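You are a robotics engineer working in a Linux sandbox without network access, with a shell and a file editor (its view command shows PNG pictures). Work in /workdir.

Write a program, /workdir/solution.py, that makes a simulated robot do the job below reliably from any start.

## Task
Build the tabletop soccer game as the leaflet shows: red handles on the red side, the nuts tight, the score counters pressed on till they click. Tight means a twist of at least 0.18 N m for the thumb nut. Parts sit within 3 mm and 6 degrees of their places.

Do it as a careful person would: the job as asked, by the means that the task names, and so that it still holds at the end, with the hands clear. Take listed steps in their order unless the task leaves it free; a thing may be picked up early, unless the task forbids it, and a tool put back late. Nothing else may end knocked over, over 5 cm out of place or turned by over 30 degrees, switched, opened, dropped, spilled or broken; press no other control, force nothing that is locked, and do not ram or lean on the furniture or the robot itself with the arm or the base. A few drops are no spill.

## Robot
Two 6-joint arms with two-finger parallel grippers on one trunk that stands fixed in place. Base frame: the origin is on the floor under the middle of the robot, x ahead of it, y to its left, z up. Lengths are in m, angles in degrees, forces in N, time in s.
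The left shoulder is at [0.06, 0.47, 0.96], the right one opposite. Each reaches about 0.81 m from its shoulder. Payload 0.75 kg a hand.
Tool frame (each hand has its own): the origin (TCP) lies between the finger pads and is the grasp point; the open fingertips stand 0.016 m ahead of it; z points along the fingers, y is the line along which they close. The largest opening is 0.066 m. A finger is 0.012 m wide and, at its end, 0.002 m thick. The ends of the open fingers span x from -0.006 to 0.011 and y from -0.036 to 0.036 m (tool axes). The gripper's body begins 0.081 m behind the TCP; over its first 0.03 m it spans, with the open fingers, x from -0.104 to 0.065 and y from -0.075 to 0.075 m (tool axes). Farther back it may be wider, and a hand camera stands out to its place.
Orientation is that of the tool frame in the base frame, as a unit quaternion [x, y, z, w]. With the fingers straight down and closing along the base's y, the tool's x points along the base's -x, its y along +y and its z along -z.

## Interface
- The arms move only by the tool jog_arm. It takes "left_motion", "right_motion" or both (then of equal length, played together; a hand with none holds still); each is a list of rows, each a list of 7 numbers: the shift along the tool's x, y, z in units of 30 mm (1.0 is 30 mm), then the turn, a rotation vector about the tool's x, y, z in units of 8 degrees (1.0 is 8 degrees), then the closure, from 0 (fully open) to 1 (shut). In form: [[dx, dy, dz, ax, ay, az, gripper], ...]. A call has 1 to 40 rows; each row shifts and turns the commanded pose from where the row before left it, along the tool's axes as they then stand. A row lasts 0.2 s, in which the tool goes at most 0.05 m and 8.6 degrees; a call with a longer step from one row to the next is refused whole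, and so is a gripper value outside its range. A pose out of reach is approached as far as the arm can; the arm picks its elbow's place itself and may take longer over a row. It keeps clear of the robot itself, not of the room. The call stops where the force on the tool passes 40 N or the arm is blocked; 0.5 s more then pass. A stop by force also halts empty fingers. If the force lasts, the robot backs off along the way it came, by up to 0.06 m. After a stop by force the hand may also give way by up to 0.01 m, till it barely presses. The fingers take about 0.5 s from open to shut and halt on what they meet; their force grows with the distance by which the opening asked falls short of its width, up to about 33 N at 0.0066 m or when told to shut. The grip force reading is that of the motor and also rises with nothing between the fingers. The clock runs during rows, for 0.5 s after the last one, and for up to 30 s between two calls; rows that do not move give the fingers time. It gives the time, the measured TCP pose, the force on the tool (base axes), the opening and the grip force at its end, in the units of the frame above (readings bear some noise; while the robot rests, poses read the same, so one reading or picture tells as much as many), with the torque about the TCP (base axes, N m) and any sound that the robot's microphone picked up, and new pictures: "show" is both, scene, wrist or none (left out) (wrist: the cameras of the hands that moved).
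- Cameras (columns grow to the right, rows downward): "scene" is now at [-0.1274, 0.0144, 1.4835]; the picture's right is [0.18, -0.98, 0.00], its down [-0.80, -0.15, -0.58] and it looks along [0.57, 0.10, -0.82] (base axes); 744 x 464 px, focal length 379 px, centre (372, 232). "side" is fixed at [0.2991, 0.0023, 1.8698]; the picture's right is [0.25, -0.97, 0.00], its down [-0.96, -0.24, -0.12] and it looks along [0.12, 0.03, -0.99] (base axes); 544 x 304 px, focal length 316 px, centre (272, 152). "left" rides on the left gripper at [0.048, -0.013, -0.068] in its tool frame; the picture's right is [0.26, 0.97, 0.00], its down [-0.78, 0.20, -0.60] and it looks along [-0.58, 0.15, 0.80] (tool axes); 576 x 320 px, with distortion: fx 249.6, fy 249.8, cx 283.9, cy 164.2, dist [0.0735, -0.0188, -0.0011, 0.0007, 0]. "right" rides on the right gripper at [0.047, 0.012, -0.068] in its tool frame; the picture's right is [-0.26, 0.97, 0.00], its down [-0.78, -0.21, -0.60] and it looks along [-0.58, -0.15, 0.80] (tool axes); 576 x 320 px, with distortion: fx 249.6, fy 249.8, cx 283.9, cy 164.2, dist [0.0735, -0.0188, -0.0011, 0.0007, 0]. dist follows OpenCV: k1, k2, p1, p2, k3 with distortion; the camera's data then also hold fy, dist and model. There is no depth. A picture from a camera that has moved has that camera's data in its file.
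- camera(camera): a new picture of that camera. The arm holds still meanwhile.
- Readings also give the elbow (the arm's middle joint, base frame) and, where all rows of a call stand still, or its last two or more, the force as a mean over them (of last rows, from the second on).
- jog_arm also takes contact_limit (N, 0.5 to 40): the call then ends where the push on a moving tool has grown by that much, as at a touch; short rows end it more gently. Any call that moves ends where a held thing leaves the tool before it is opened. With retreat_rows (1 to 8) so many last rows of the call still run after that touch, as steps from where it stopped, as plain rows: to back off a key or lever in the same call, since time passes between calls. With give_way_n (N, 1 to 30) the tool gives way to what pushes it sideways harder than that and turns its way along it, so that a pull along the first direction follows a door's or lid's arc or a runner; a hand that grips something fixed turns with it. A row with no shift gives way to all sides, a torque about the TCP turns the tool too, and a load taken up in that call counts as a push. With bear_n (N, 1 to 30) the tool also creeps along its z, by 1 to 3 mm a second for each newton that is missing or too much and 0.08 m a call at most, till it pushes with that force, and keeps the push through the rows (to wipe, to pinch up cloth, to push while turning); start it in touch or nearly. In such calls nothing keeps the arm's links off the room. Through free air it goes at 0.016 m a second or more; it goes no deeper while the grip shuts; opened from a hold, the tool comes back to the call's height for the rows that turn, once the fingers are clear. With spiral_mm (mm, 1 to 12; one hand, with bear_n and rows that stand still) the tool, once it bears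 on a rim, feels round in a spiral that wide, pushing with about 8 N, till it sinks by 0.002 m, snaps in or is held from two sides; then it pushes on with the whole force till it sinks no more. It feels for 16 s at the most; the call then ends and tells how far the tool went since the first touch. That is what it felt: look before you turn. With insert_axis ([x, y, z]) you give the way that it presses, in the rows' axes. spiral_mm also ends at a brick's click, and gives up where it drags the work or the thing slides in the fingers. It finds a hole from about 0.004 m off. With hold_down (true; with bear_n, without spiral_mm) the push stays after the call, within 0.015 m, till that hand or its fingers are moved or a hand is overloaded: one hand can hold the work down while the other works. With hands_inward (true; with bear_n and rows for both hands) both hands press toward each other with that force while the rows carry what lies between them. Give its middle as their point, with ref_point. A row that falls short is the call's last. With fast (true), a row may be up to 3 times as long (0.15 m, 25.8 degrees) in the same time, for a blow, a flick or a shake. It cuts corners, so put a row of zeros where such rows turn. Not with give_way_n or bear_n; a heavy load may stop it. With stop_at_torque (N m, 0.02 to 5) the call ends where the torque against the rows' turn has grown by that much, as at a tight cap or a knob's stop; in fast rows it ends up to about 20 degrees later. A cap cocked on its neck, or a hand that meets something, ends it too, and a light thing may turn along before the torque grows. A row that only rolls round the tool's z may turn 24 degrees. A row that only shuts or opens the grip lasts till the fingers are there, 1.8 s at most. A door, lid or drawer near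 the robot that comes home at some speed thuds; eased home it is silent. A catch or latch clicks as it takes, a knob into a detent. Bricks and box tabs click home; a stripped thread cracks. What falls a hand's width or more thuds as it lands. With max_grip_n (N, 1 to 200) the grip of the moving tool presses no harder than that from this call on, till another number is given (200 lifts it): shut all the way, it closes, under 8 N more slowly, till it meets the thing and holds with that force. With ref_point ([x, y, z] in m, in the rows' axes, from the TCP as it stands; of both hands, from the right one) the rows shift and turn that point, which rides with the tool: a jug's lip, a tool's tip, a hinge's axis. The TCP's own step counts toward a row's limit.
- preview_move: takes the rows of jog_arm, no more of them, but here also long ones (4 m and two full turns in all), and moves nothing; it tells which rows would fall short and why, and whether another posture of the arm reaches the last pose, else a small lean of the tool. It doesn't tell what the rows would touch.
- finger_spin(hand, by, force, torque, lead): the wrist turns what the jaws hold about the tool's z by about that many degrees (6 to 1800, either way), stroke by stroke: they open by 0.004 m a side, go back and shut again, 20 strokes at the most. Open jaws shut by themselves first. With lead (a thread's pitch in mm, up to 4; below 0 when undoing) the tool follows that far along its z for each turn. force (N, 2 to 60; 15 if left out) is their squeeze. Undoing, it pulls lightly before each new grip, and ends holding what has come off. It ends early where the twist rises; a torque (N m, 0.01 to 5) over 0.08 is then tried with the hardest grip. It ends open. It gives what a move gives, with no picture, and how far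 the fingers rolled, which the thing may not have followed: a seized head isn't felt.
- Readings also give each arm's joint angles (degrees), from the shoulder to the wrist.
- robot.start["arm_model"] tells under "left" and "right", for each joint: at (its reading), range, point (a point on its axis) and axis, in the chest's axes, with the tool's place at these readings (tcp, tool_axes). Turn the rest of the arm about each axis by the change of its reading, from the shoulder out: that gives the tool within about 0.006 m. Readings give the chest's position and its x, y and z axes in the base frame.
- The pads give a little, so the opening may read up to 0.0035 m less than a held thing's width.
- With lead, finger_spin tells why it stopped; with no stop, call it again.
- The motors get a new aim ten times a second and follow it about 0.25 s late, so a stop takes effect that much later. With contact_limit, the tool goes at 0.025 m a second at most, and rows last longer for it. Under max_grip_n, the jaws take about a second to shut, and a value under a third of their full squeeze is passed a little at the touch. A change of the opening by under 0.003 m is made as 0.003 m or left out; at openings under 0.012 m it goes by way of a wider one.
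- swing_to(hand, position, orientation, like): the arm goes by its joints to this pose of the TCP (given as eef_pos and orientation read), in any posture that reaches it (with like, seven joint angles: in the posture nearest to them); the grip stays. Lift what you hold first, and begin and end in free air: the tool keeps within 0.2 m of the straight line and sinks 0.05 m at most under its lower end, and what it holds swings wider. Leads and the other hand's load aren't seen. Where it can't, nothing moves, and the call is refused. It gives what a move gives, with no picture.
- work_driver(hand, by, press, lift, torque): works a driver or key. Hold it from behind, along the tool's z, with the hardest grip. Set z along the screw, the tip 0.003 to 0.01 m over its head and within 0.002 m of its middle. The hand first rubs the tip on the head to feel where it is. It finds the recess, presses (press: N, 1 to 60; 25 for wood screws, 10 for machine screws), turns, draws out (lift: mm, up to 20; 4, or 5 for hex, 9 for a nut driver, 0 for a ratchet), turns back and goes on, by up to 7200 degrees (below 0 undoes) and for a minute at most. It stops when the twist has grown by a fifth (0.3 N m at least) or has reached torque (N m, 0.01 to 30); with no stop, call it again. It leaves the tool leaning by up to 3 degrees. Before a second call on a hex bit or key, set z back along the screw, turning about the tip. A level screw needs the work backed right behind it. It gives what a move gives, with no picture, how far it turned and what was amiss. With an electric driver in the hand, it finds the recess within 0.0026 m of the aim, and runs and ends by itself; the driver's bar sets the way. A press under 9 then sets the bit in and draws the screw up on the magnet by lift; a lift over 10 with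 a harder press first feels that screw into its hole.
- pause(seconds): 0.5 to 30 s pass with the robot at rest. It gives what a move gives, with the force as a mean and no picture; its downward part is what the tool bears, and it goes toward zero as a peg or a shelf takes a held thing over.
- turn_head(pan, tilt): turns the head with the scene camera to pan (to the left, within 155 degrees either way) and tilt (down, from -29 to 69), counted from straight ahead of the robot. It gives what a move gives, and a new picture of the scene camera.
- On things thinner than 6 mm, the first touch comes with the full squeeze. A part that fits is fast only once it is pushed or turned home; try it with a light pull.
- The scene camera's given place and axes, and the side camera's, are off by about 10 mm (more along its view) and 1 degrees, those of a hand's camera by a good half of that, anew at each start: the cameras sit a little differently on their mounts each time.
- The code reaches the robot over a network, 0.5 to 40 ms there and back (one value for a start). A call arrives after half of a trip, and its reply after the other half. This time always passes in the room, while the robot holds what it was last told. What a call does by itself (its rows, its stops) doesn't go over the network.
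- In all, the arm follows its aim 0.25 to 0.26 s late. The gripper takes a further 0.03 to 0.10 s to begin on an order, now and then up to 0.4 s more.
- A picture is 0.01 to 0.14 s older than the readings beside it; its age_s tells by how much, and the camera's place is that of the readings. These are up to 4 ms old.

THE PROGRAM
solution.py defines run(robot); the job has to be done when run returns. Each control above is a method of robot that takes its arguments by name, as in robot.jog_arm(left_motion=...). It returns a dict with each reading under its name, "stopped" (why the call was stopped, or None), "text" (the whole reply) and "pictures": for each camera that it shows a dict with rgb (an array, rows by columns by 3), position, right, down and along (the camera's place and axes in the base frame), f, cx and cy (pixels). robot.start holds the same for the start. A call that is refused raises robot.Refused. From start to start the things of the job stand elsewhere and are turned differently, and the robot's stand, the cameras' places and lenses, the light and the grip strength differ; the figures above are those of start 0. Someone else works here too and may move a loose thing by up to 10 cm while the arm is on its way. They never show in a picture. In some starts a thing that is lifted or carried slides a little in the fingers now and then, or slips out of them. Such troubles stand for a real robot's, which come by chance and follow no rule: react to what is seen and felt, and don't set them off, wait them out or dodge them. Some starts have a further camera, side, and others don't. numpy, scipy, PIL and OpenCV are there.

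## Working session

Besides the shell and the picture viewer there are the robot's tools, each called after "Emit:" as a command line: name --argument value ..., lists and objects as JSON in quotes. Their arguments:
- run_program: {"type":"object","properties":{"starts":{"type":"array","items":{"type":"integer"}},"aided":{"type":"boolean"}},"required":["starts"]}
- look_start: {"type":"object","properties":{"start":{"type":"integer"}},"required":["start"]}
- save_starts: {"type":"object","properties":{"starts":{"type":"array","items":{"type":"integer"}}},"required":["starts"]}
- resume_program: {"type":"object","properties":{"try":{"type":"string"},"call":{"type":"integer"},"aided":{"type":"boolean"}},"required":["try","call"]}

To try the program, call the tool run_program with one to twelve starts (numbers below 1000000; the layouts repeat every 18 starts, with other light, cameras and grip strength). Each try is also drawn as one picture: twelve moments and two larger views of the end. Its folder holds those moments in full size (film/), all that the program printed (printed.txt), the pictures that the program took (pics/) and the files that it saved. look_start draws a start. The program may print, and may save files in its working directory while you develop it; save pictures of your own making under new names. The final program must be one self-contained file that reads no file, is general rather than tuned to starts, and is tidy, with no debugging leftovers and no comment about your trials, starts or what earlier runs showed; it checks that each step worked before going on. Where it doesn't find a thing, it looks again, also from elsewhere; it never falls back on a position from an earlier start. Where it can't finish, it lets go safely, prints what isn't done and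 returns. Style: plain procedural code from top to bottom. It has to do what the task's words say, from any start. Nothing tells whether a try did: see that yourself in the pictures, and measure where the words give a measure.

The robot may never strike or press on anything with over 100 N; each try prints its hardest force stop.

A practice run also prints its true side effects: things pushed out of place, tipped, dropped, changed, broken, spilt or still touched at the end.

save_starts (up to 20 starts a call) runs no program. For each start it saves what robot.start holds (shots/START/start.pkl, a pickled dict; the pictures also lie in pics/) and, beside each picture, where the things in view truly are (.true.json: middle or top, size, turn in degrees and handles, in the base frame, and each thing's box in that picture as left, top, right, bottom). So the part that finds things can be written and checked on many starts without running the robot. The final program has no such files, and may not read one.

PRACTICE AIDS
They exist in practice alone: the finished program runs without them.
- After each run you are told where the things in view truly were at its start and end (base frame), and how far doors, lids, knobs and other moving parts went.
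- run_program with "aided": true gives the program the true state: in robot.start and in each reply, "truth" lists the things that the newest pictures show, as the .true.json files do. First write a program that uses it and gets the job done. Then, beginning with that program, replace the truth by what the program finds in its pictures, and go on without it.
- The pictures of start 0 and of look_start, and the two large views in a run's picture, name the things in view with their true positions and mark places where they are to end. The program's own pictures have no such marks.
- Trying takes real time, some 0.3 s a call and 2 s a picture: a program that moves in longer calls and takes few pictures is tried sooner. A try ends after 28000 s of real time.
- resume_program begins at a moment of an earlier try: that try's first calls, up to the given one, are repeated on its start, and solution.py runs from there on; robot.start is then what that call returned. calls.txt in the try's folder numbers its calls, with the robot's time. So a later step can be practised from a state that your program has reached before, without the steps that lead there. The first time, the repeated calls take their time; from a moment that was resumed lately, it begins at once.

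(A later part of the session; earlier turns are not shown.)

```bash
cd /workdir && cat src/f_moving.py src/g_box.py
```

```text
# ---------------------------------------------------------------- keeping clear of things

def gripper_points():
    """Points on the shut fingers (with the side that each opens to) and on the gripper's body."""
    sections = [finger_section(z, 0) for z in (16, 12, 7, 1, -6, -14, -23, -33, -45, -58, -70)]
    finger = np.vstack(sections + [(s[[0, 1]] + s[[2, 3]]) / 2 for s in sections[3:]])
    plate = [(x, y, z) for x in (-40, -20, 0, 20, 40) for y in range(-75, 76, 25) for z in (-81, -111) if z == -81 or abs(x) == 40]
    motor = [(x, y, z) for x in (-104, -82, -60) for y in (-25, 0, 25) for z in (-83, -115, -145)]
    camera = [(x, y, z) for x in (32, 48, 65) for y in (-30, -10, 10, 30) for z in (-60, -85)]
    wrist = lathe([(-140, 45), (-175, 45), (-210, 45), (-245, 45)], sides=8)
    return (np.vstack([finger, finger * [1, -1, 1]]) * MM, np.repeat([[0, 1, 0], [0, -1, 0]], len(finger), 0),
            np.vstack([plate, motor, camera, wrist]) * MM)


FINGER_POINTS, FINGER_SIDES, BODY_POINTS = gripper_points()
DECK_EDGE = np.array([0.182, 0, 0.865])
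OVER_PARTS = TABLE + 0.075


def obstacles(*but):
    """Height maps with three widths of margin. The widest also holds the robot's own deck and the leaflet at the back."""
    heights = heights_of(others(*but))
    wide = widened(heights, 12)
    wide[cells_of(np.array([STATE["front"] + 0.44, 0]))[0]:] = TABLE + 0.32
    wide[:cells_of(DECK_EDGE)[0]] = DECK_EDGE[2]
    return widened(heights, 2), widened(heights, 6), wide


def gap(heights, tools, points):
    """How high the lowest of the points stays over the map, for each tool pose."""
    gaps = [np.zeros(0)]
    for part in np.array_split(tools, len(tools) // 400 + 1):
        spots = apply(part, points)
        gaps.append((spots[..., 2] - heights[cells_of(spots)]).min(-1))
    return np.concatenate(gaps)


def fingers_at(width):
    return FINGER_POINTS + FINGER_SIDES * width / 2


def held_pose(hand):
    return tool_pose(hand) @ ARMS[hand]["grip"]


def letdown_cost(tools):
    """Makes poses dear that are close to one at which something has gone wrong."""
    cost = np.zeros(len(tools))
    for T in STATE["letdowns"]:
        cost += 2 * (length(tools[:, :3, 3] - T[:3, 3]) < 0.04) * ((tools[:, :3, :3] * T[:3, :3]).sum((1, 2)) > 2.8)
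    return cost


def travel(hand, T):
    """Takes the tool to T: up as far as is needed, across by the joints, and down. Loads go low, empty hands high."""
    arm, here, wide = ARMS[hand], tool_pose(hand), obstacles()[2]
    points = np.vstack([BODY_POINTS, fingers_at(opening(hand))])
    if arm["holds"] is None:
        wide = np.maximum(wide, OVER_PARTS)
    else:
        points = np.vstack([points, apply(arm["grip"], arm["holds"]["model"]["p"][::12])])
    routes = []
    for level in np.arange(min(here[2, 3], T[2, 3]), max(here[2, 3], T[2, 3], 1.0) + 0.01, 0.01):
        A, B = raised(here, max(level - here[2, 3], 0)), raised(T, max(level - T[2, 3], 0))
        across = sweep(hand, A, B)
        routes.append((min(gap(wide, arm_pose(hand, sweep(hand, A, B, 3)), points).min(), 0.018), -level, A, across, B))
    _, _, A, across, B = max(routes, key=lambda route: route[:2])
    arm["bound for"] = T
    follow({hand: np.vstack([joints_for(hand, line(here, A, 0.02)), across - arm["offsets"], joints_for(hand, line(B, T, 0.02))])})


def park(hand):
    """Moves the hand out of the way of the other hand and of the scene camera."""
    spot = shift(0.3, 0.5 * SIDE[hand], 1.05) @ pointing(0, 0)
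    if length(tool_pose(hand)[:3, 3] - spot[:3, 3]) > 0.03:
        travel(hand, spot)


def other_hand(hand):
    return HANDS[hand == "left"]


# ---------------------------------------------------------------- looking with the hands' cameras

def hide_fingers(view, mount, width):
    mask = np.zeros(view["hidden"].shape, np.uint8)
    for _, corners in finger_pieces(width, -50):
        shade(view, mask, apply(inverse(mount), corners * MM), 1)
    return view["hidden"] | (cv2.dilate(mask, np.ones((7, 7))) > 0)


def wrist_picture(hand):
    """A new picture of the hand's camera, with the joint readings that belong to it."""
    command({hand: [ARMS[hand]["aim"]]}, show="wrist")
    view = view_of(STATE["reply"]["pictures"][hand])
    view["joints"] = read_joints(hand)
    return view


def wrist_view(hand):
    arm, view = ARMS[hand], wrist_picture(hand)
    view["tool"] = arm_pose(hand, view["joints"] + arm["offsets"])
    view.update(T=view["tool"] @ arm["mount"], white=arm["white"], hidden=hide_fingers(view, arm["mount"], opening(hand)))
    return view


def viewpoints(hand, target, points, distances, but=()):
    """Tool poses whose camera has the target beside the fingers, with a cost that grows where the points don't show."""
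    arm = ARMS[hand]
    heading, tilt, roll, distance = (g.ravel() for g in np.meshgrid(range(0, 360, 30), (0, 15, 30, 45), range(0, 360, 30), distances))
    R = pointing(heading, tilt, roll)
    ray = rays_of(arm["lens"], [arm["lens"]["K"][0, 2], 70])
    spot = apply(arm["mount"], distance[:, None] * ray / length(ray))
    tools = pose(target - (R[:, :3, :3] @ spot[..., None])[..., 0]) @ R
    cost = 2 * strain(hand, tools) + 4 * distance + letdown_cost(tools)
    usable = np.isfinite(cost) & ((tilt > 0) | (heading == 0))
    usable[usable] = gap(np.maximum(obstacles()[2], OVER_PARTS), tools[usable], np.vstack([BODY_POINTS, fingers_at(OPEN)])) > 0.02
    tools, cost = tools[usable], cost[usable]
    if not len(tools):
        return np.eye(4)[None], np.array([np.inf])
    cameras = tools @ arm["mount"]
    sight = cameras[:, None, :3, 3] - points
    steps = points[:, None] + sight[:, :, None] * np.linspace(0.04, 0.6, 20)[:, None]
    unseen = (heights_of(others(*but))[cells_of(steps)] > steps[..., 2]).any(-1)
    unseen |= at_pixels(hide_fingers(arm["lens"], arm["mount"], OPEN), project(arm["lens"], apply(inverse(cameras), points)))
    slope = np.arccos(sight[..., 2].mean(1) / length(sight.mean(1))) / DEG
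    way = np.abs(arm_joints(hand, tools) - read_joints(hand)).max(1)
    return tools, cost + 5 * unseen.mean(1) + ((slope - 22) / 25) ** 2 + way / 500


def look_at(points, distance, but=()):
    """A picture of the points, from about this far, by the hand that sees them best."""
    options = {hand: viewpoints(hand, points.mean(0), points, distance + np.array([0, 0.04, 0.08]), but) for hand in HANDS}
    hand = min(HANDS, key=lambda hand: options[hand][1].min())
    tools, cost = options[hand]
    if not np.isfinite(cost.min()):
        return None
    park(other_hand(hand))
    travel(hand, tools[cost.argmin()])
    set_opening(hand, OPEN)
    return wrist_view(hand)


def look_for(thing):
    """Takes a close look at where the thing was last seen, and another from elsewhere if it doesn't show. True if it is found."""
    for within in (0.035, 0.14):
        near, size = apply(thing["T"], thing["anchor"]), length(thing["corners"] - thing["middle"]).max()
        view = look_at(sample_points(thing, thing["T"]), 0.16 + 0.5 * size + 0.4 * (within - 0.035), [thing])
        if view is None:
            break
        score = recognise(view, thing, near, within)
        print("look", thing["name"], round(score, 2), show(thing["T"]))  # DEV
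        take_in(view, thing)
        keep(view, "look " + thing["name"], [(t, t["T"]) for t in others()])  # DEV
        if score > least_score(thing):
            return True
        STATE["letdowns"].append(view["tool"])
    forget(thing)
    return False


def locate(thing):
    """Finds the thing with a hand's camera: where it was, where the head's camera sees it, or anywhere on the table."""
    last = middle_of(thing) if thing["T"] is not None else np.array([STATE["front"] + 0.2, -0.25, TABLE])
    if thing["T"] is not None and look_for(thing):
        return True
    for hand in HANDS:
        park(hand)
    survey(scene_view(), [thing])
    if thing["T"] is not None and look_for(thing):
        return True
    thing["misses"] += 1
    spots = np.mgrid[0.06:0.4:0.15, STATE["right"] + 0.12:STATE["left"] - 0.08:0.17, :1].reshape(3, -1).T + [STATE["front"], 0, TABLE]
    for spot in sorted(spots, key=lambda spot: length(spot - last)):
        view = look_at(spot + block(-60, 60, -70, 70, 15, 16) * MM, 0.22)
        if view is not None:
            take_in(view)
            keep(view, "sweep " + thing["name"], [(t, t["T"]) for t in others()])  # DEV
            if thing["T"] is not None and look_for(thing):
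                return True
    return False


# ---------------------------------------------------------------- calibration: joint offsets and camera mounts

def adjust(sightings, finger_poses):
    """Finds the joints' offsets, the cameras' mounts and the box's pose that agree best with what the cameras saw."""
    box, start = THINGS["box"], THINGS["box"]["T"]

    def unpack(x):
        arms = {hand: (y[:6], nudged(ARMS[hand]["given mount"], y[6:])) for hand, y in zip(HANDS, (x[:12], x[12:24]))}
        return arms, nudged(shift(*start[:2, 3], TABLE) @ turn("z", yaw_of(start)), [x[24], x[25], 0, 0, 0, x[26]])

    def misses(x):
        arms, B = unpack(x)
        return np.array([nudge_between(B, arm_pose(hand, q + arms[hand][0]) @ arms[hand][1] @ C) for hand, q, C in sightings])

    def residuals(x):
        fingers = [nudge_between(np.eye(4), unpack(x)[0][hand][1] @ C) / [0.2, 0.2, 0.5, 0.4, 0.4, 0.1] for hand, C in finger_poses.items()]
        usual = np.tile([2] * 6 + [10] * 3 + [0.7] * 3, 2)
        return np.r_[(misses(x) / [0.7, 0.7, 0.7, 0.2, 0.2, 0.15]).ravel(), np.ravel(fingers), x[:24] / usual, x[24:] / 50]

    x = least_squares(residuals, np.zeros(27), loss="soft_l1", ftol=1e-4).x
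    arms, box["T"] = unpack(x)
    for hand in HANDS:
        ARMS[hand]["offsets"], ARMS[hand]["mount"] = arms[hand]
    return length(misses(x)[:, :3])


def varied_views(hand, count=7):
    """Pictures of the box from postures that differ as much as they can."""
    box = THINGS["box"]
    tools, cost = viewpoints(hand, middle_of(box) + [0, 0.03 * SIDE[hand], 0], sample_points(box, box["T"]), (0.2, 0.25), [box])
    tools = tools[(cost < cost.min() + 2.5) & (tools[:, 2, 3] > TABLE + 0.15)]
    joints = arm_joints(hand, tools) / [15, 15, 25, 30, 25, 80]
    chosen = [length(joints - joints.mean(0)).argmin()]
    while len(chosen) < count:
        chosen.append(length(joints[:, None] - joints[chosen]).min(1).argmax())
    views = []
    for k in sorted(chosen, key=lambda k: joints[k, 5]):
        travel(hand, tools[k])
        views.append(wrist_picture(hand))
    park(hand)
    return views


def calibrate():
    """The readings are some degrees off. Pictures of the box and of the fingers show by how much. True if they agree."""
    box, sightings, finger_poses, right_way_round = THINGS["box"], [], {}, 0
    fingers = solid(finger_pieces(OPEN, -20), 1)
    for hand in HANDS:
        arm, views = ARMS[hand], varied_views(hand)
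        blend = dict(views[0], rgb=np.mean([view["rgb"] for view in views], 0), T=arm["given mount"], layers={})
        spread = np.diag([8, 8, 8, 0.6, 0.6, 0.6])
        T = refine([blend], fingers, search(blend, fingers, np.eye(4), spread, rounds=3)[0], spread, expected=np.eye(4))[0]
        finger_poses[hand] = inverse(blend["T"]) @ T
        arm["mount"] = inverse(finger_poses[hand])
        for view in views:
            view.update(T=arm_pose(hand, view["joints"] + arm["offsets"]) @ arm["mount"], hidden=hide_fingers(view, arm["mount"], OPEN))
        arm["white"] = white_of(views)
        while views:
            view = views.pop()
            view.update(T=arm_pose(hand, view["joints"] + arm["offsets"]) @ arm["mount"], white=arm["white"])
            spread = np.diag([15, 15, 8, 2, 2, 3])
            T, fit = search(view, box["model"], box["T"], spread, rounds=3)
            T, met, _ = refine([view], box["model"], T, spread)
            if fit > 0.5 and met > 0.6:
                sightings.append((hand, view["joints"], inverse(view["T"]) @ T))
                misses = adjust(sightings, finger_poses)
                right_way_round += match(view, box["model"], T, (), 1500) - match(view, box["model"], T @ turn("z", 180), (), 1500)
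    print("way round", right_way_round)  # DEV
    place(box, box["T"] @ turn("z", 180 * (right_way_round < 0)))
    return all(sum(miss < 2.5 for miss, sighting in zip(misses, sightings) if sighting[0] == hand) >= 5 for hand in HANDS) if sightings else False


# ---------------------------------------------------------------- bringing the box within reach

STUDS = np.array([[x, y, 80] for x in (-125, 125) for y in (-81, 81)]) * MM
BOX_RIM = np.array([[x, y, 0] for x in np.linspace(-167, 167, 23) for y in np.linspace(-87, 87, 13) if abs(x) == 167 or abs(y) == 87]) * MM


def stud_distances(boxes):
    """For each hand, pose of the box and stud: how far the stud is from the shoulder."""
    return np.array([length((apply(boxes, STUDS) - shoulder(hand))[..., :2]) for hand in HANDS])


def box_ways():
    """Ways (stacks of poses) to places where the box lies across the robot's front, clear of other things.
    There are none if it lies well enough already."""
    box = THINGS["box"]
    around = [thing for thing in others(box) if not thing["fitted"]]
    room = cv2.distanceTransform((heights_of(around) < TABLE + MM).astype(np.uint8), cv2.DIST_L2, 5) * CELL

    def crowding(poses, overhang):
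        rim = apply(poses, BOX_RIM)
        edges = np.minimum(rim[..., 0] - STATE["front"] + overhang, STATE["front"] + 0.42 - rim[..., 0])
        return np.square(ramp(np.minimum(room[cells_of(rim)], edges + 0.02), 0.02, 0)).max(-1)

    start = np.r_[box["T"][:2, 3], yaw_of(box["T"])]
    ends = np.array([start] + [[x, y, start[2] + wrapped(across + skew - start[2])] for x in STATE["front"] + np.arange(0.08, 0.25, 0.005)
                               for y in np.arange(-0.05, 0.25, 0.01) for across in (-90, 90) for skew in (-16, -8, 0, 8, 16)])
    poses = shift(ends[:, 0], ends[:, 1], TABLE) @ turn("z", ends[:, 2])
    cost = 40 * np.maximum(stud_distances(poses).min(0).max(-1) - 0.54, 0) + 2 * np.abs(ends[:, 1]) + 2 * np.abs(np.cos(ends[:, 2] * DEG))
    cost[1:] += 8 * crowding(poses[1:], 0) + 2 * length(ends[1:, :2] - start[:2]) + np.abs(ends[1:, 2] - start[2]) / 200
    if cost[0] < cost.min() + 0.5:
        return []
    u = np.linspace(0, 1, 31)[:, None]
    bends = np.mgrid[-0.06:0.061:0.015, -0.06:0.061:0.015, :1].reshape(3, -1).T
    ways = []
    for k in np.argsort(cost[1:])[:24] + 1:
        shares = np.stack([np.c_[u ** p, u ** q, u ** r] for p, q, r in ((1, 1, 1), (2, 1, 1), (3, 3, 1), (1, 3, 1), (1, 1, 2))])
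        tracks = (start + shares * (ends[k] - start))[:, None] + np.sin(np.pi * u) * bends[:, None]
        tracks = tracks.reshape(-1, len(u), 3)
        poses = shift(tracks[..., 0], tracks[..., 1], TABLE) @ turn("z", tracks[..., 2])
        left, right = stud_distances(poses).max(2)
        stretch = np.maximum(left, right[:, ::-1]).min(1)
        effort = 20 * crowding(poses, 0.04).mean(1) + 3 * length(np.diff(tracks[..., :2], axis=1)).sum(1) + 2 * ramp(stretch, 0.64, 0.74)
        ways.append((cost[k] + effort.min(), poses[effort.argmin()]))
    return ways


def stud_holds(way):
    """Each hand's tool poses, holding a stud of its own, as far along the way as the arms can go, and how awkward that is."""
    studs, wide, tools, costs = apply(way, STUDS), obstacles(THINGS["box"])[2], {}, {}
    for hand in HANDS:
        outward = studs - shoulder(hand)
        heading = np.arctan2(outward[..., 1], outward[..., 0]) / DEG
        tools[hand] = pose(studs) @ pointing(heading, np.arange(0, 46, 5.0)[:, None, None]) @ shift(-2.5 * MM, 0, -11 * MM)
        cost = strain(hand, tools[hand]) + np.linspace(0, 0.5, 10)[:, None, None]
        cost += 5 * ramp(gap(wide, tools[hand].reshape(-1, 4, 4), BODY_POINTS), 0.015, 0).reshape(cost.shape)
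        costs[hand] = np.maximum.accumulate(cost, 1)
    apart = np.minimum.accumulate(studs[:, :, None, 1] - studs[:, None, :, 1]) > 0.08
    total = costs["left"].min(0)[:, :, None] + costs["right"].min(0)[:, None, :] + np.linspace(15, 0, len(way))[:, None, None]
    total = np.where(apart, total + 50 * (0.3 - length(STUDS[:, None] - STUDS)), np.inf)
    last, *chosen = np.unravel_index(total.argmin(), total.shape)
    return total.min(), {hand: tools[hand][costs[hand][:, last, k].argmin(), :last + 1, k] for hand, k in zip(HANDS, chosen)}


def drag_box(way, holds):
    """Takes the box by two studs and slides it along the way. The shoulders' swing is soft, so its command is made to lead."""
    box = THINGS["box"]
    for hand in HANDS:
        set_opening(hand, 0.03)
        travel(hand, raised(holds[hand][0], 0.03))
    for hand in HANDS:
        T, score = measure(wrist_view(hand), box, box["T"], np.diag([3, 3, 1.5, 0.4, 0.4, 1]), blockers(others(box)))
        moved = (apply(T, STUDS) - apply(box["T"], STUDS))[length(apply(box["T"], STUDS) - holds[hand][0, :3, 3]).argmin()]
        print("  stud", hand, round(score, 2), moved / MM)  # DEV
        if score < least_score(box) - 0.15 or length(moved) > 0.008:
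            raise RuntimeError("the box isn't where it was")
        settle(hand, pose(moved) @ holds[hand][0], 1.5)
    for hand in HANDS:
        set_opening(hand, 0)
    lead = {hand: np.zeros(6) for hand in HANDS}
    for k in [*range(1, len(holds["left"])), -1, -1]:
        if min(opening(hand) for hand in HANDS) < 0.002:
            break
        wanted = {hand: joints_for(hand, holds[hand][k]) for hand in HANDS}
        follow({hand: [wanted[hand] + lead[hand]] for hand in HANDS}, rest=False, free=False)
        for hand in HANDS:
            lead[hand][0] = np.clip(0.8 * (lead[hand] + wanted[hand] - read_joints(hand))[0], -6, 6)
        place(box, way[:len(holds["left"])][k])
        box["checked"] = False
    for hand in HANDS:
        relax(hand)
    for hand in HANDS:
        set_opening(hand, 0.03)
    for hand in HANDS:
        park(hand)


def bring_box():
    """One drag of the box toward a place where the hands can turn a nut on every stud. True if it is there already."""
    if not locate(THINGS["box"]):
        raise RuntimeError("the box isn't to be seen")
    place(THINGS["box"], levelled(THINGS["box"]["T"]))
    options = [(cost, way, *stud_holds(way)) for cost, way in box_ways()]
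    if not options:
        return True
    _, way, _, holds = min(options, key=lambda option: option[0] + 0.3 * option[2])
    print("drag to", show(way[-1]), len(holds["left"]), "reach %.3f" % stud_distances(way[-1]).min(0).max())  # DEV
    for hand in HANDS:
        park(hand)
    drag_box(way, holds)
    return False
```

```bash
cd /workdir && cat src/h_planning.py src/i_handling.py
```

```text
# ---------------------------------------------------------------- ways to hold the parts, and where they belong

X, Y, Z = np.eye(3)
HOP_COST = 2.5
KEY_POINTS = dict(goal=[(6, 35, 58), (6, -35, 58), (35, 0, 60)], rod=[(0, 81, 0), (0, -81, 0), (0, 0, -3)], rail=[(125, 0, 6), (-125, 0, 6)],
                  nut=[(0, 0, 4), (0, 0, 15)], counter=[(0, 17, 5), (0, -17, 5), (0, 0, 20)])


def fan(centre, closing, approach, leans, width, depth, extra=0.0, fitting=np.inf, rolls=(0, 180)):
    """Grasps that close through `centre`, leaning about that line, with the tips `depth` mm past it.
    Each is the tool's pose, the width, a cost, and a further cost for fitting the part with it."""
    frame = pose(np.array(centre) * MM, np.c_[np.cross(closing, approach), closing, approach])
    tools = frame @ turn("y", np.array(leans))[:, None] @ turn("z", np.array(rolls)) @ shift(-2.5 * MM, 0, (depth - 16) * MM)
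    return [(G, width * MM, extra, fitting) for G in tools.reshape(-1, 4, 4)]


def nut_grasp(lean):
    """The nut lies on the wrist's axis, and the fingertips' low corner stays over the rail."""
    return shift(z=(9.5 + 7.5 * np.sin(np.abs(lean) * DEG)) * MM) @ pointing(0, lean) @ shift(z=-11 * MM)


def grasps_of(thing):
    kind, some, every = thing["kind"], range(-50, 51, 10), range(0, 360, 10)
    if kind == "goal":
        grasps = fan((19, 0, 60), X, -Z, some, 38, 9, fitting=0)
        for s in (1, -1):
            grasps += fan((19, s * 33, 45), X, -s * Y, some, 38, 7, 0.5) + fan((19, s * 33, 12), X, Z, some, 38, 5, 1)
            grasps += fan((6, s * 35.5, 25), Y, X, some, 9, 6, 1)
    elif kind == "rod":
        middle = 0 if "striker" in thing["name"] else -29
        grasps = [g for R in turn("y", np.arange(-105, 106, 15))[:, :3, :3] for lean in range(-30, 31, 10)
                  for g in fan((0, middle - lean / 5, 0), R @ X, R @ -Z, [lean], 8, 4, fitting=0)]
    elif kind == "rail":
        grasps = [g for x in (0, 25, 50, 75) for g in fan((x, 0, 6), Y, -Z, some, 20, 3, (x / 100) ** 2)]
        grasps += fan((0, 3, 6), Z, -Y, some, 12, 3) + fan((125, 0, 6), Y, -Z, (15, 20, 25, 30), 20, 3.5, fitting=0, rolls=[180])
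    elif kind == "nut":
        grasps = fan((0, 0, 9.5), Y, -Z, every, 27, 5) + fan((0, 0, 9.5), Y, -Z, every, 27, 1.5, 0.7)
        grasps += [(nut_grasp(lean), 27 * MM, 0, (lean / 15) ** 2) for lean in range(-25, 26, 5)]
    else:
        grasps = fan((0, 0, 12), Y, -Z, every, 60, 3.5, 0.7) + fan((0, 0, 7), X, -Z, some, 16, 4, fitting=0)
    return [np.array(column) for column in zip(*grasps)]


def symmetries_of(thing):
    """The poses that leave the part looking the same."""
    turns = turn("z", np.arange(0, 360, dict(nut=15, rail=180, counter=180).get(thing["kind"], 360)))
    return np.vstack([turns, turns @ shift(z=12 * MM) @ turn("x", 180)]) if thing["kind"] == "rail" else turns


def seats_of(thing):
    """Where the leaflet puts such a part, in the box's frame."""
    kind, red = thing["kind"], thing["name"].startswith("red")
    if kind == "rail":
        return [shift(0, y, 68 * MM) for y in STUDS[:2, 1]]
    if kind == "nut":
        return [shift(x, y, 80 * MM) for x, y, _ in STUDS]
    if kind == "rod":
        return [turn("z", 0 if red else 180) @ shift((32 if "striker" in thing["name"] else -95) * MM, 0, 56 * MM)]
    goal = turn("z", 180 if red else 0) @ shift(125 * MM, 0, 10 * MM)
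    return [goal if kind == "goal" else goal @ shift(19 * MM, 0, 64 * MM)]


def free_seats(thing):
    taken = [other["seat"] for other in THINGS.values() if other["fitted"] and other["kind"] == thing["kind"]]
    return [seat for seat in seats_of(thing) if not any(np.allclose(seat, other) for other in taken)]


def seating(thing):
    """The free seat that the part is nearest to, and how far (mm) the part is from it: across, and above."""
    points, options = np.array(KEY_POINTS[thing["kind"]]) * MM, []
    for seat in free_seats(thing):
        for miss in (apply(thing["T"], points) - apply(THINGS["box"]["T"] @ seat @ symmetries_of(thing), points)) / MM:
            options.append((length(miss).max(), seat, length(miss[:, :2]).max(), miss[np.abs(miss[:, 2]).argmax(), 2]))
    return min(options, key=lambda option: option[0])[1:]


# ---------------------------------------------------------------- choosing a hand, a grasp and a place to set down

def awkwardness(hand, tools, width, maps):
    """For each tool pose the arm's strain, the hand's lean and the nearness of things; infinite where it can't be had."""
    steep, cant = -tools[:, 2, 2], np.abs(tools[:, 2, 1])
    cost = np.full(len(tools), np.inf)
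    k = (steep > 0.4) & (cant < 0.75)
    cost[k] = strain(hand, tools[k]) + 2 * (1 - steep[k]) + (cant[k] / 0.45) ** 2 + letdown_cost(tools[k])
    k = np.isfinite(cost)
    cost[k] += np.interp(gap(maps[2], tools[k], BODY_POINTS), [-0.005, 0.003, 0.015], [100, 2, 0])
    k = cost < 20
    fingers = fingers_at(min(width + 0.008, OPEN))
    cost[k] += np.interp(gap(maps[0], tools[k], fingers), [-0.012, -0.003, 0.001], [12, 4, 0])
    cost[k] += ramp(gap(maps[1], tools[k], fingers), 0, -0.003)
    return np.where(cost < 20, cost, np.inf)


def grasp_costs(hand, thing, poses, maps):
    """For each pose of the part and each grasp: the cost, and the part's equivalent pose at which it is least."""
    grasps, widths, _, _ = grasps_of(thing)
    variants = poses[:, None] @ symmetries_of(thing)
    cost = np.zeros(variants.shape[:2] + widths.shape)
    for width in np.unique(widths):
        for first in range(0, len(poses), 10):
            tools = variants[first:first + 10, :, None] @ grasps[widths == width]
            cost[first:first + 10, :, widths == width] = awkwardness(hand, tools.reshape(-1, 4, 4), width, maps).reshape(tools.shape[:3])
    return cost.min(1), cost.argmin(1), variants


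def rest_places(thing, maps):
    """Level spots with room for the part: the poses to let go at, the poses it then comes to rest in, and their costs."""
    kind, box, level = thing["kind"], THINGS["box"]["T"], np.eye(4)
    turns = dict(goal=[level, turn("x", 86), turn("x", -86)], rod=[turn("y", 90), turn("y", -90)], rail=[level],
                 nut=[level, turn("y", 90)], counter=[level, turn("y", 90)])[kind]
    spots = apply(box, np.mgrid[-20:21, -20:21, :1].reshape(3, -1).T * 0.027) * [1, 1, 0]
    spots = spots[(np.abs(spots[:, 0] - STATE["front"] - 0.19) < 0.16) & (np.abs(spots[:, 1] - box[1, 3]) < 0.4)]
    lowest = -widened(-heights_of(others(thing)), 2)
    yaws = turn("z", yaw_of(box) + np.arange(0, 30 if kind == "nut" else 360, 30))
    places = []
    for rank, rest in enumerate(resting(thing["model"], turns)):
        rest = shift(*-apply(rest, thing["middle"])[:2]) @ rest
        size = np.abs(apply(rest, thing["corners"])).max(0) * [1, 1, 0]
        footprint = np.mgrid[-1:1:(size[0] // 0.006 + 2) * 1j, -1:1:(size[1] // 0.006 + 2) * 1j, :1].reshape(3, -1).T * size
        frames = (pose(spots)[:, None] @ yaws).reshape(-1, 4, 4)
        top = -gap(maps[1], frames, footprint)
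        good = top - lowest[cells_of(apply(frames, 0.4 * footprint))].min(1) < 2 * MM
        good &= apply(frames, footprint)[..., 0].min(1) > STATE["front"] + 0.01
        good &= (top < TABLE + 11 * MM) | ((np.abs(top - TABLE - 80 * MM) < MM) & (kind in ("nut", "counter")) & (rank == 0))
        frames, top = frames[good], top[good]
        cost = 0.5 * (top - lowest[cells_of(apply(frames, footprint))].min(1) > 3 * MM) + 0.5 * (rank > 0)
        appeal = np.abs(frames[:, 1, 3]) + frames[:, 0, 3] - 2 * top + np.random.default_rng(0).exponential(0.15, len(top))
        for k in np.argsort(appeal)[:(25 if kind == "nut" else 90) // (1 + (rank > 0))]:
            T = raised(frames[k], top[k]) @ rest
            places.append((T, T, cost[k]))
            if kind == "rail":
                places.append((raised(T, 9 * MM) @ turn("x", 45), T, cost[k] + 1))
    return places


def plan_hop(thing):
    """The first hop on the easiest way to a free seat: its cost to the end, hand, grasp, and the part's pose before and after."""
    maps, seats, (grasps, widths, extra, fitting) = obstacles(thing), free_seats(thing), grasps_of(thing)
    places = [(THINGS["box"]["T"] @ seat, None, 0.0) for seat in seats]
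    for with_rests in (False, True):
        if with_rests:
            places += rest_places(thing, maps)
        ends = np.array([end[0] for end in places])
        setting = {hand: grasp_costs(hand, thing, ends, maps) for hand in HANDS}
        for hand in HANDS:
            setting[hand][0][:len(seats)] += fitting
        first = {hand: grasp_costs(hand, thing, thing["T"][None], maps) for hand in HANDS}
        after = [next((j for j, other in enumerate(places) if other[0] is end[1]), 0) for end in places]
        to_go = np.where(np.arange(len(places)) < len(seats), 0, np.inf)
        for _ in range(4):
            onward = {hand: setting[hand][0] + to_go[:, None] + extra for hand in HANDS}
            again = np.min([(setting[hand][0] + onward[hand].min(0)).min(1) for hand in HANDS], 0)[after]
            to_go[len(seats):] = (again + HOP_COST + [end[2] for end in places])[len(seats):]
        total = {hand: first[hand][0][0] + onward[hand] for hand in HANDS}
        hand = min(HANDS, key=lambda hand: total[hand].min())
        k, g = np.unravel_index(total[hand].argmin(), total[hand].shape)
        if total[hand][k, g] < HOP_COST + 0.5:
            break
    (_, spin_before, before), (_, spin_after, later) = first[hand], setting[hand]
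    return dict(cost=total[hand][k, g], hand=hand, grasp=grasps[g], width=widths[g], before=before[0, spin_before[0, g]],
                after=later[k, spin_after[k, g]], last=k < len(seats))


# ---------------------------------------------------------------- picking up and setting down

PADS = np.array([2.5, 0, 12]) * MM


def headroom(tool, width, least):
    """The tool's pose raised till the fingers are clear of everything."""
    clearance = gap(obstacles()[1], tool[None], fingers_at(width))[0]
    return raised(tool, max(least, 0.008 - clearance))


def finger_room(thing, tool, width):
    """The opening at which the fingers pass the part and its neighbours best."""
    heights = obstacles(thing)[1]
    openings = np.minimum(width + np.array([0.02, 0.016, 0.012, 0.008]), OPEN)
    return max(openings, key=lambda opened: min(round(gap(heights, tool[None], fingers_at(opened))[0], 3), 0))


def pick(thing, hop):
    """Looks once more from close above the part, takes hold of it and lifts it."""
    hand, grasp, width = hop["hand"], hop["grasp"], hop["width"]
    park(other_hand(hand))
    set_opening(hand, OPEN)
    travel(hand, headroom(hop["before"] @ grasp, OPEN, 0.025))
    view = wrist_view(hand)
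    T, score = measure(view, thing, hop["before"], doubt(thing, hop["before"], 2), blockers(others(thing)))
    print("  hover", round(score, 2), nudge_between(hop["before"], T).round(1))  # DEV
    keep(view, "hover " + thing["name"], [(thing, T)])  # DEV
    if score < least_score(thing) - 0.1:
        raise RuntimeError("it isn't where it was")
    thing["T"], tool = T, T @ grasp
    opened = finger_room(thing, tool, width)
    set_opening(hand, opened)
    settle(hand, headroom(tool, opened, 0.012), 1)
    glide(hand, tool, 4 * MM, free=False)
    print("  down", nudge_between(tool, tool_pose(hand)).round(1), STATE["reply"][hand + "_ft_force"])  # DEV
    if (tool_pose(hand) - tool)[2, 3] > 4.5 * MM:
        raise RuntimeError("the fingers don't get down beside it")
    ARMS[hand]["grip"] = inverse(tool_pose(hand)) @ T
    ARMS[hand]["grip"][1, 3] = inverse(grasp)[1, 3]
    set_opening(hand, 0)
    print("  shut", opening(hand), STATE["reply"][hand + "_ft_force"])  # DEV
    if abs(opening(hand) - width + 0.001) > 0.003:
        raise RuntimeError("the fingers haven't closed on it")
    ARMS[hand].update({"holds": thing, "may carry": True})
    thing["T"] = None
    glide(hand, raised(tool_pose(hand), 0.025), 6 * MM)


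def look_in_hand(hand, view):
    """Measures how the part sits between the fingers."""
    arm, thing = ARMS[hand], ARMS[hand]["holds"]
    expected = view["tool"] @ arm["grip"]
    spread = np.kron(np.eye(2), view["tool"][:3, :3])
    spread[:3, 3:] = np.cross(view["tool"][:3, :3].T, expected[:3, 3] - apply(view["tool"], PADS)).T * DEG / MM
    T, score = measure(view, thing, expected, spread * [2, 0.5, 2, 1, 3, 0.8], ())
    print("  in hand", round(score, 2), nudge_between(arm["grip"], inverse(view["tool"]) @ T).round(1), end="")  # DEV
    keep(view, "hand " + thing["name"], [(thing, T)])  # DEV
    if score < least_score(thing) - 0.2 or opening(hand) < 0.003:
        return False
    arm["grip"] = inverse(view["tool"]) @ T
    return True


def tool_for(hand, T):
    """The tool's pose that puts the held part at T."""
    return T @ inverse(ARMS[hand]["grip"])


def let_go(hand, T):
    """Opens the fingers a little, so that the part stays at T, and draws them up."""
    arm, thing = ARMS[hand], ARMS[hand]["holds"]
    relax(hand)
    opened = finger_room(thing, tool_pose(hand), opening(hand))
    arm["holds"], thing["T"] = None, T
    set_opening(hand, opened)
    glide(hand, headroom(tool_pose(hand), opened, 0.02), 6 * MM)


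def set_down(hand, T):
    """Sets the part down at a resting place."""
    travel(hand, tool_for(hand, raised(T, 0.015)))
    look_in_hand(hand, wrist_view(hand))
    settle(hand, tool_for(hand, raised(T, 5 * MM)), 1)
    left = feel(hand, tool_for(hand, T)[2, 3] - 4 * MM, give=2, step=1.5)
    print("  set down", round(left, 1))  # DEV
    let_go(hand, T)


def put_aside(hand):
    """Sets the held part down wherever that is easiest."""
    thing, maps = ARMS[hand]["holds"], obstacles()
    poses = (np.array([end[1] for end in rest_places(thing, maps)])[:, None] @ symmetries_of(thing)).reshape(-1, 4, 4)
    cost = awkwardness(hand, tool_for(hand, poses), opening(hand), maps) + 3 * length(poses[:, :3, 3] - tool_pose(hand)[:3, 3])
    if np.isfinite(cost.min()):
        return set_down(hand, poses[cost.argmin()])
    feel(hand, TABLE, give=3, step=3)
    let_go(hand, held_pose(hand))


def free_hand(hand):
    """After a mishap: sets down what the hand still holds, or notes where it may have fallen, and draws the hand clear."""
    arm, thing = ARMS[hand], ARMS[hand]["holds"]
    regain_aim(hand)
    if thing is not None:
        thing["checked"] = False
        set_opening(hand, 0)
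        if opening(hand) > 0.003 and arm.pop("may carry", False):
            return put_aside(hand)
        T = held_pose(hand)
        arm["holds"], thing["T"] = None, raised(T, -gap(heights_of(others()), T[None], thing["corners"])[0])
    relax(hand)
    set_opening(hand, opening(hand) + 0.01)
    glide(hand, headroom(tool_pose(hand), OPEN, 0), 6 * MM)
```

```bash
cd /workdir && cat src/j_fitting.py src/k_job.py
```

```text
# ---------------------------------------------------------------- fitting parts

ENTRY = dict(goal=58 * MM, rod=16 * MM, rail=21 * MM, nut=9 * MM, counter=7 * MM)  # height over the seat at the first touch
RAIL_HOLE = np.array([125, 0, 0]) * MM
TIGHT, WRIST_FRICTION = 0.18, 0.04  # N m


def past_part(hand, view):
    """The view with a blank where the held part is."""
    arm, mask = ARMS[hand], np.zeros(view["hidden"].shape, np.uint8)
    for corners in arm["holds"]["model"]["corners"]:
        shade(view, mask, apply(inverse(arm["mount"]) @ arm["grip"], corners), 1)
    return dict(view, hidden=view["hidden"] | (cv2.dilate(mask, np.ones((7, 7))) > 0), layers={0: view["layers"][0]})


def sight_box(view, mm):
    """Measures the box, which may be `mm` off, in a picture from close above it."""
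    box = THINGS["box"]
    T, score = measure(view, box, box["T"], np.diag([mm, mm, 0.5 * mm, 0.15 * mm, 0.15 * mm, 0.3 * mm]), blockers(others(box)))
    print("  box", round(score, 2), nudge_between(box["T"], T).round(1))  # DEV
    keep(view, "box", [(box, T)])  # DEV
    if score < least_score(box) - 0.15:
        box["checked"] = False
        raise RuntimeError("the box isn't where it was")
    place(box, T)
    return T


def sight(hand, seat, mm):
    """Measures the held part and the box in one picture. Gives the pose of the seat."""
    thing, view = ARMS[hand]["holds"], wrist_view(hand)
    if not look_in_hand(hand, view):
        raise RuntimeError("it has slipped in the fingers")
    view = past_part(hand, view)
    T = sight_box(view, mm)
    if thing["kind"] == "counter":
        goal = THINGS[thing["name"].replace("counter", "goal")]
        G, score = measure(view, goal, goal["T"], np.diag([1, 1, 0.5, 0.2, 0.2, 0.5]) * mm / 2, blockers(fixtures(goal)))
        print("  goal", round(score, 2), nudge_between(goal["T"], G).round(1))  # DEV
        goal.update(T=G, seat=inverse(T) @ G)
        T = G @ inverse(seats_of(goal)[0])
    return T @ seat


def line_up(hand, seat):
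    """Holds the part over its seat and measures both. Gives the pose of the seat."""
    entry = ENTRY[ARMS[hand]["holds"]["kind"]]
    travel(hand, tool_for(hand, raised(THINGS["box"]["T"] @ seat, entry + 0.045)))
    glide(hand, tool_for(hand, raised(sight(hand, seat, 3), entry + 0.02)))
    return sight(hand, seat, 1.5)


def enter(hand, seat, depth, play, lead=np.zeros(3)):
    """Lowers the part's point `lead` by `depth` mm into its seat, where it has so many mm of play in x and y.
    Where it stands up on the rim, it is tried again beside the spots that failed. Gives the pose of the seat."""
    T, entry = line_up(hand, seat), ENTRY[ARMS[hand]["holds"]["kind"]]
    spots = np.mgrid[-4:4.1:0.25, -4:4.1:0.25, :1].reshape(3, -1).T
    hope, stray = np.exp(-length(spots) / 0.6), np.zeros(3)
    for _ in range(20):
        spot = spots[cv2.GaussianBlur(hope.reshape(33, 33), (0, 0), 2.5).argmax()]
        rim = tool_for(hand, raised(T @ pose((spot - stray) * MM), entry))
        settle(hand, raised(rim, 3 * MM), 0.8)
        feel(hand, rim[2, 3] - (depth + 2.5) * MM, first=4)
        wanted = inverse(T) @ held_pose(hand)
        T = sight(hand, seat, 1)
        landed = (apply(inverse(T) @ held_pose(hand), lead) - lead) / MM
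        print("  try", spot[:2], "landed", landed.round(1), "under rim %.1f" % (entry / MM - landed[2]), nudge_between(T, held_pose(hand))[3:].round(1))  # DEV
        if entry / MM - landed[2] > depth - 1.5 * (length(landed[:2] / play) < 0.7):
            return T
        hope *= 1 - 0.85 * np.exp(-0.5 * np.square((spots - landed)[:, :2] / play).sum(1))
        stray[:2] += 0.3 * ((apply(wanted, lead) - lead) / MM - spot)[:2]
        relax(hand)
        glide(hand, raised(tool_pose(hand), 3 * MM))
    raise RuntimeError("it doesn't go in")


def push_home(hand, T, give=3.5):
    """Lowers a part that has entered its seat as far as it goes, and lets go of it."""
    left = feel(hand, tool_for(hand, T)[2, 3] - 5 * MM, give, step=give - 0.5)
    print("  home", round(left - 5, 1), nudge_between(T, held_pose(hand)).round(1))  # DEV
    let_go(hand, T)


def fit_goal(hand, seat):
    push_home(hand, enter(hand, seat, 4.5, (0.45, 0.9)))


def fit_rod(hand, seat):
    push_home(hand, enter(hand, seat, 7, (2, 9)), 2)


def fit_rail(hand, seat):
    """The hole between the fingers goes over its stud first. Then the far end is lowered."""
    def tipped(lift):
        return pose(RAIL_HOLE) @ turn("y", lift / 250 / DEG) @ pose(-RAIL_HOLE)

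    T = enter(hand, seat @ tipped(12), 4.5, (0.8, 0.8), RAIL_HOLE) @ inverse(tipped(12))
    drift = (apply(held_pose(hand), RAIL_HOLE) - apply(T, RAIL_HOLE)) * [0.5, 0.5, 0]
    glide(hand, tool_for(hand, pose(drift) @ raised(T, ENTRY["rail"] - 7 * MM) @ tipped(-1)), free=False)
    push_home(hand, sight(hand, seat, 1))


def hover_for(thing, tools, width):
    """Brings the hand that does it best over the easiest of these poses. Gives the hand and that pose."""
    maps = obstacles(thing)
    costs = {hand: awkwardness(hand, tools, width, maps) for hand in HANDS}
    hand = min(HANDS, key=lambda hand: costs[hand].min())
    if not np.isfinite(costs[hand].min()):
        raise RuntimeError("no hand reaches it")
    park(other_hand(hand))
    travel(hand, raised(tools[costs[hand].argmin()], 0.025))
    return hand, tools[costs[hand].argmin()]


def drop_rail_end(rail, seat):
    """One end of the rail lies on top of its stud. The fingers close on it there, which centres it, and let it drop."""
    box = THINGS["box"]
    high = max(apply(rail["T"], [RAIL_HOLE, -RAIL_HOLE]), key=lambda hole: hole[2])
    end = np.sign(apply(inverse(box["T"]), high)[0]) * RAIL_HOLE / MM + (0, 0, 27)
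    grasps = np.array([G for G, *_ in fan(end, Y, -Z, range(-30, 31, 10), 20, 3)])
    hand, tool = hover_for(rail, box["T"] @ seat @ grasps, 0.02)
    set_opening(hand, 0.044)
    tool = inverse(box["T"]) @ tool
    tool = sight_box(wrist_view(hand), 2) @ tool
    settle(hand, tool)
    set_opening(hand, 0)
    set_opening(hand, 0.034)
    glide(hand, raised(tool_pose(hand), 0.025), 6 * MM)


def stroke_for(hand, T, grasp):
    """The tool's poses along the longest clockwise turn that the arm can give a nut that stands at T."""
    tools = pose(T[:3, 3]) @ turn("z", np.arange(360, -360, -3.9)) @ grasp
    bounds = np.flatnonzero(np.diff(np.r_[0, strain(hand, tools) < 0.85, 0])).reshape(-1, 2)
    first, last = max(bounds, key=lambda pair: pair[1] - pair[0], default=(0, 0))
    spare = max(last - first - 80, 0) // 2
    return tools[first + spare:last - spare][:80]


def swing(hand, tools, **options):
    follow({hand: joints_for(hand, tools)}, rest=False, free=False, **options)


def give_stroke(hand, tools):
    """Turns the gripped nut, bearing lightly on it, until the twist rises."""
    try:
        swing(hand, raised(tools[::-2][::-1], -1.2 * MM), stop_at_torque=0.13)
    except RuntimeError:
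        if "torque" not in str(STATE["reply"]["stopped"]):
            raise
        regain_aim(hand)
    print("    stroke", len(tools), opening(hand), STATE["reply"][hand + "_ft_force"], round(twist(hand), 2), nudge_between(tools[-1], tool_pose(hand)).round(1))  # DEV


def fit_nut(hand, seat):
    """Sets the nut on its stud and gives it a first turn."""
    box, nut = THINGS["box"], ARMS[hand]["holds"]
    tools = stroke_for(hand, box["T"] @ seat, inverse(ARMS[hand]["grip"]))
    if len(tools):
        seat = seat @ turn("z", yaw_of(tools[0] @ ARMS[hand]["grip"]) - yaw_of(box["T"] @ seat))
    enter(hand, seat, 1.8, (0.6, 0.6))
    relax(hand)
    T = held_pose(hand)
    ARMS[hand]["holds"], nut["T"], nut["started"] = None, T, True
    tools = pose(T[:3, 3]) @ turn("z", -3.9 * np.arange(len(tools))) @ pose(-T[:3, 3]) @ tool_pose(hand)
    tools = tools[np.logical_and.accumulate(np.isfinite(strain(hand, tools)))]
    if len(tools):
        give_stroke(hand, tools)
    relax(hand)
    set_opening(hand, 0.038)
    glide(hand, raised(tool_pose(hand), 0.025), 6 * MM)


def twist(hand):
    """The clockwise torque that the wrist gives about the upright, less its own friction."""
    axis = read_pose(hand)[:3, 2]
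    return (STATE["reply"][hand + "_wrist_torque"] @ axis + WRIST_FRICTION) * axis[2]


def try_twist(hand):
    """Rolls the wrist a little at a time, while the gripped nut resists. Gives the greatest twist that it bears."""
    aim, twists = ARMS[hand]["aim"], []
    for angle in np.arange(1.5, 12.1, 1.5):
        command({hand: [aim @ turn("z", angle)] * 3})
        twists.append(twist(hand))
        if len(twists) > 2 and max(twists[-2:]) < TIGHT / 2:
            break
    print("  twist", np.round(twists, 2), opening(hand), STATE["reply"][hand + "_ft_force"])  # DEV
    return np.convolve(twists, [0.5, 0.5], "valid").max()


def screw_down(nut, seat):
    """Runs the nut down its stud stroke by stroke, until it has twice borne more twist than is asked for."""
    options = [(hand, lean, len(stroke_for(hand, nut["T"], nut_grasp(lean)))) for hand in HANDS for lean in (0, 15, 20, 25, 30)]
    hand, lean, steps = max(options, key=lambda option: option[2] - 0.3 * option[1] - length(middle_of(nut) - shoulder(option[0])))
    if steps < 8:
        raise RuntimeError("its stud is out of reach")
    park(other_hand(hand))
    travel(hand, raised(stroke_for(hand, nut["T"], nut_grasp(lean))[0], 0.025))
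    set_opening(hand, 0.038)
    turned, heights, twists = 0, [], []
    while not nut["fast"] and len(heights) < 45 and len(twists) < 6:
        view = wrist_view(hand)
        T, score = measure(view, nut, nut["T"], np.diag([2, 2, 1, 1, 1, 0.01]), (), (1, 2))
        keep(view, "spin", [(nut, T)])  # DEV
        print("  nut", hand, lean, round(score, 2), show(T))  # DEV
        if score < least_score(nut) - 0.25:
            raise RuntimeError("it isn't where it was")
        nut["T"], tools = T, stroke_for(hand, T, nut_grasp(lean))
        heights.append((T - THINGS["box"]["T"] @ seat)[2, 3] / MM)
        if turned > 1200 and heights[-1] > max(2.5, heights[1] - turned / 900 + 0.5):
            nut["started"] = False
            raise RuntimeError("it doesn't take the thread")
        settle(hand, tools[0], 1.2)
        set_opening(hand, 0)
        borne = try_twist(hand) if heights[-1] < 3 else 0
        if borne > 0.8 * TIGHT:
            twists.append(borne)
            nut["fast"] = sum(borne > 1.1 * TIGHT for borne in twists) > 1
        else:
            give_stroke(hand, tools[1:])
            turned, twists = turned + 3.9 * len(tools), []
        relax(hand)
        set_opening(hand, 0.038)
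        reached = length(joints_for(hand, tools) - read_joints(hand)).argmin()
        if not nut["fast"]:
            swing(hand, tools[:reached + 1:4][::-1])
    glide(hand, raised(tool_pose(hand), 0.025), 6 * MM)


def press(hand, counter, step):
    """Pushes down on the counter, harder and harder, until it is heard to click."""
    start = tool_pose(hand)
    ARMS[hand]["planned"] = read_joints(hand)
    try:
        for down in np.arange(step, 40, step):
            if "snap" not in STATE["heard"] and STATE["reply"][hand + "_ft_force"][2] < 36:
                follow({hand: [joints_for(hand, raised(start, -down * MM))]}, rest=False, free=False)
                print("    press", down, STATE["reply"][hand + "_ft_force"], ((tool_pose(hand) - start)[:3, 3] / MM).round(1))  # DEV
    except RuntimeError:
        regain_aim(hand)
    counter["fast"] = "snap" in STATE["heard"]


def fit_counter(hand, seat):
    STATE["heard"] = ""
    T = enter(hand, seat, 2, (0.6, 0.6))
    press(hand, ARMS[hand]["holds"], 2)
    let_go(hand, T)


def press_on(counter):
    """Presses a counter that stands on its pegs home from above, with the fingertips astride its beads."""
    hand, tool = hover_for(counter, counter["T"] @ np.array([G for G, *_ in fan((0, 0, 26.5), X, -Z, range(-20, 21, 5), 0, 0)]), 0)
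    set_opening(hand, 0.006)
    settle(hand, raised(tool, 4 * MM))
    STATE["heard"] = ""
    press(hand, counter, 4)
    relax(hand)
    glide(hand, raised(tool_pose(hand), 0.025), 6 * MM)


FITTERS = dict(goal=fit_goal, rod=fit_rod, rail=fit_rail, nut=fit_nut, counter=fit_counter)


# ---------------------------------------------------------------- the job

STEPS = [("red goal", "blue goal"), ("red keeper rod", "blue keeper rod"), ("red striker rod", "blue striker rod"),
         ("rail 1", "rail 2"), ("nut 1", "nut 2", "nut 3", "nut 4"), ("red counter", "blue counter")]
SEATED = dict(goal=(2.4, 2.4), rod=(2.4, 6), rail=(3.5, 6), nut=(3, 3), counter=(3, 3))  # mm across and above, as seen


def persist(title, step, *arguments, times=14):
    """Repeats a step until it says that it is done, freeing the hands after each mishap. False if it never does."""
    STATE["letdowns"], mishap = [], False
    for _ in range(times):
        try:
            for hand in HANDS if mishap else ():
                free_hand(hand)
            mishap = False
            if step(*arguments):
                return True
        except RuntimeError as trouble:
            print("%s: %s" % (title, trouble))
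            STATE["letdowns"] += [arm.pop("bound for") for arm in ARMS.values() if "bound for" in arm]
            mishap = True
    return False


def get_bearings():
    """Finds the table and the box, calibrates the hands on it, and sees roughly where everything else is."""
    for hand in HANDS:
        park(hand)
    call("turn_head", pan=5, tilt=50)
    view = scene_view()
    find_table(view)
    survey(view, [THINGS["box"]])
    if THINGS["box"]["T"] is None or not calibrate():
        return False
    view = scene_view()
    correct_head_camera(view)
    find_table(view)
    survey(view, list(THINGS.values())[1:])
    return True


def take_stock():
    """Takes a close look at every part, so that the box is not dragged into one."""
    parts = [THINGS[name] for names in STEPS for name in names]
    for part in parts:
        if part["T"] is not None and not part["checked"]:
            look_for(part)
    for part in parts:
        if not part["checked"]:
            locate(part)
    return True


def move(part):
    """Picks the part up and fits it, or sets it down where it can be taken the right way."""
    hop = plan_hop(part)
    print("plan", part["name"], hop["hand"], round(hop["cost"], 1), tiltof(hop["before"] @ hop["grasp"]), tiltof(hop["after"] @ hop["grasp"]), show(hop["after"]), hop["last"])  # DEV
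    if not np.isfinite(hop["cost"]):
        raise RuntimeError("no grasp reaches it")
    pick(part, hop)
    if hop["last"]:
        FITTERS[part["kind"]](hop["hand"], inverse(THINGS["box"]["T"]) @ hop["after"])
    else:
        set_down(hop["hand"], hop["after"])
    part["started"] = hop["last"]


def advance(part):
    """Looks at the part and takes it one stage further. True once it is seen in its place, and is fast if it has to be."""
    box, kind = THINGS["box"], part["kind"]
    if not locate(part):
        raise RuntimeError("it isn't to be seen")
    if not box["checked"] and not locate(box):
        raise RuntimeError("the box isn't to be seen")
    seat, across, above = seating(part)
    print("seating %s: across %.1f above %.1f" % (part["name"], across, above))  # DEV
    if across < SEATED[kind][0] and -6 < above < SEATED[kind][1] and (part["fast"] or kind not in ("nut", "counter")):
        part.update(fitted=True, seat=seat, T=box["T"] @ seat)
        return True
    part["fast"] = False
    place(box, levelled(box["T"]))
    try:
        if kind == "nut" and across < 6 and above < 12 and (above < 4.5 or part.get("started")):
            screw_down(part, seat)
        elif kind == "rail" and across < 9 and 15 < above < 26 and abs(part["T"][2, 0]) > 0.04 and part.pop("started", False):
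            drop_rail_end(part, seat)
        elif kind == "counter" and across < 3 and above < 5 and part.pop("started", False):
            press_on(part)
        else:
            move(part)
    finally:
        box["checked"] = False
    return False


def assemble():
    """Fits the parts in the leaflet's order; within a step, the one that is easiest to take comes first."""
    for names in STEPS:
        while parts := [THINGS[name] for name in names if not THINGS[name]["fitted"]]:
            part = parts[0] if len(parts) == 1 else min(parts, key=lambda part: np.inf if part["T"] is None else plan_hop(part)["cost"])
            if not persist(part["name"], advance, part):
                return
            checkpoint(part["name"].replace(" ", "_"))  # DEV


def clear_hands():
    for hand in HANDS:
        free_hand(hand)
        park(hand)
    return True


def run(robot):
    robot = Spy(robot)  # DEV
    wake(robot)
    list_things()
    if persist("bearings", get_bearings, times=4):
        checkpoint("cal")  # DEV
        persist("parts", take_stock, times=3)
        checkpoint("stock")  # DEV
        persist("box", bring_box, times=6)
        checkpoint("box")  # DEV
        assemble()
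    persist("hands", clear_hands, times=4)
    undone = [name for names in STEPS for name in names if not THINGS[name]["fitted"]]
    print("Not fitted: " + ", ".join(undone) if undone else "The game is built.")
```

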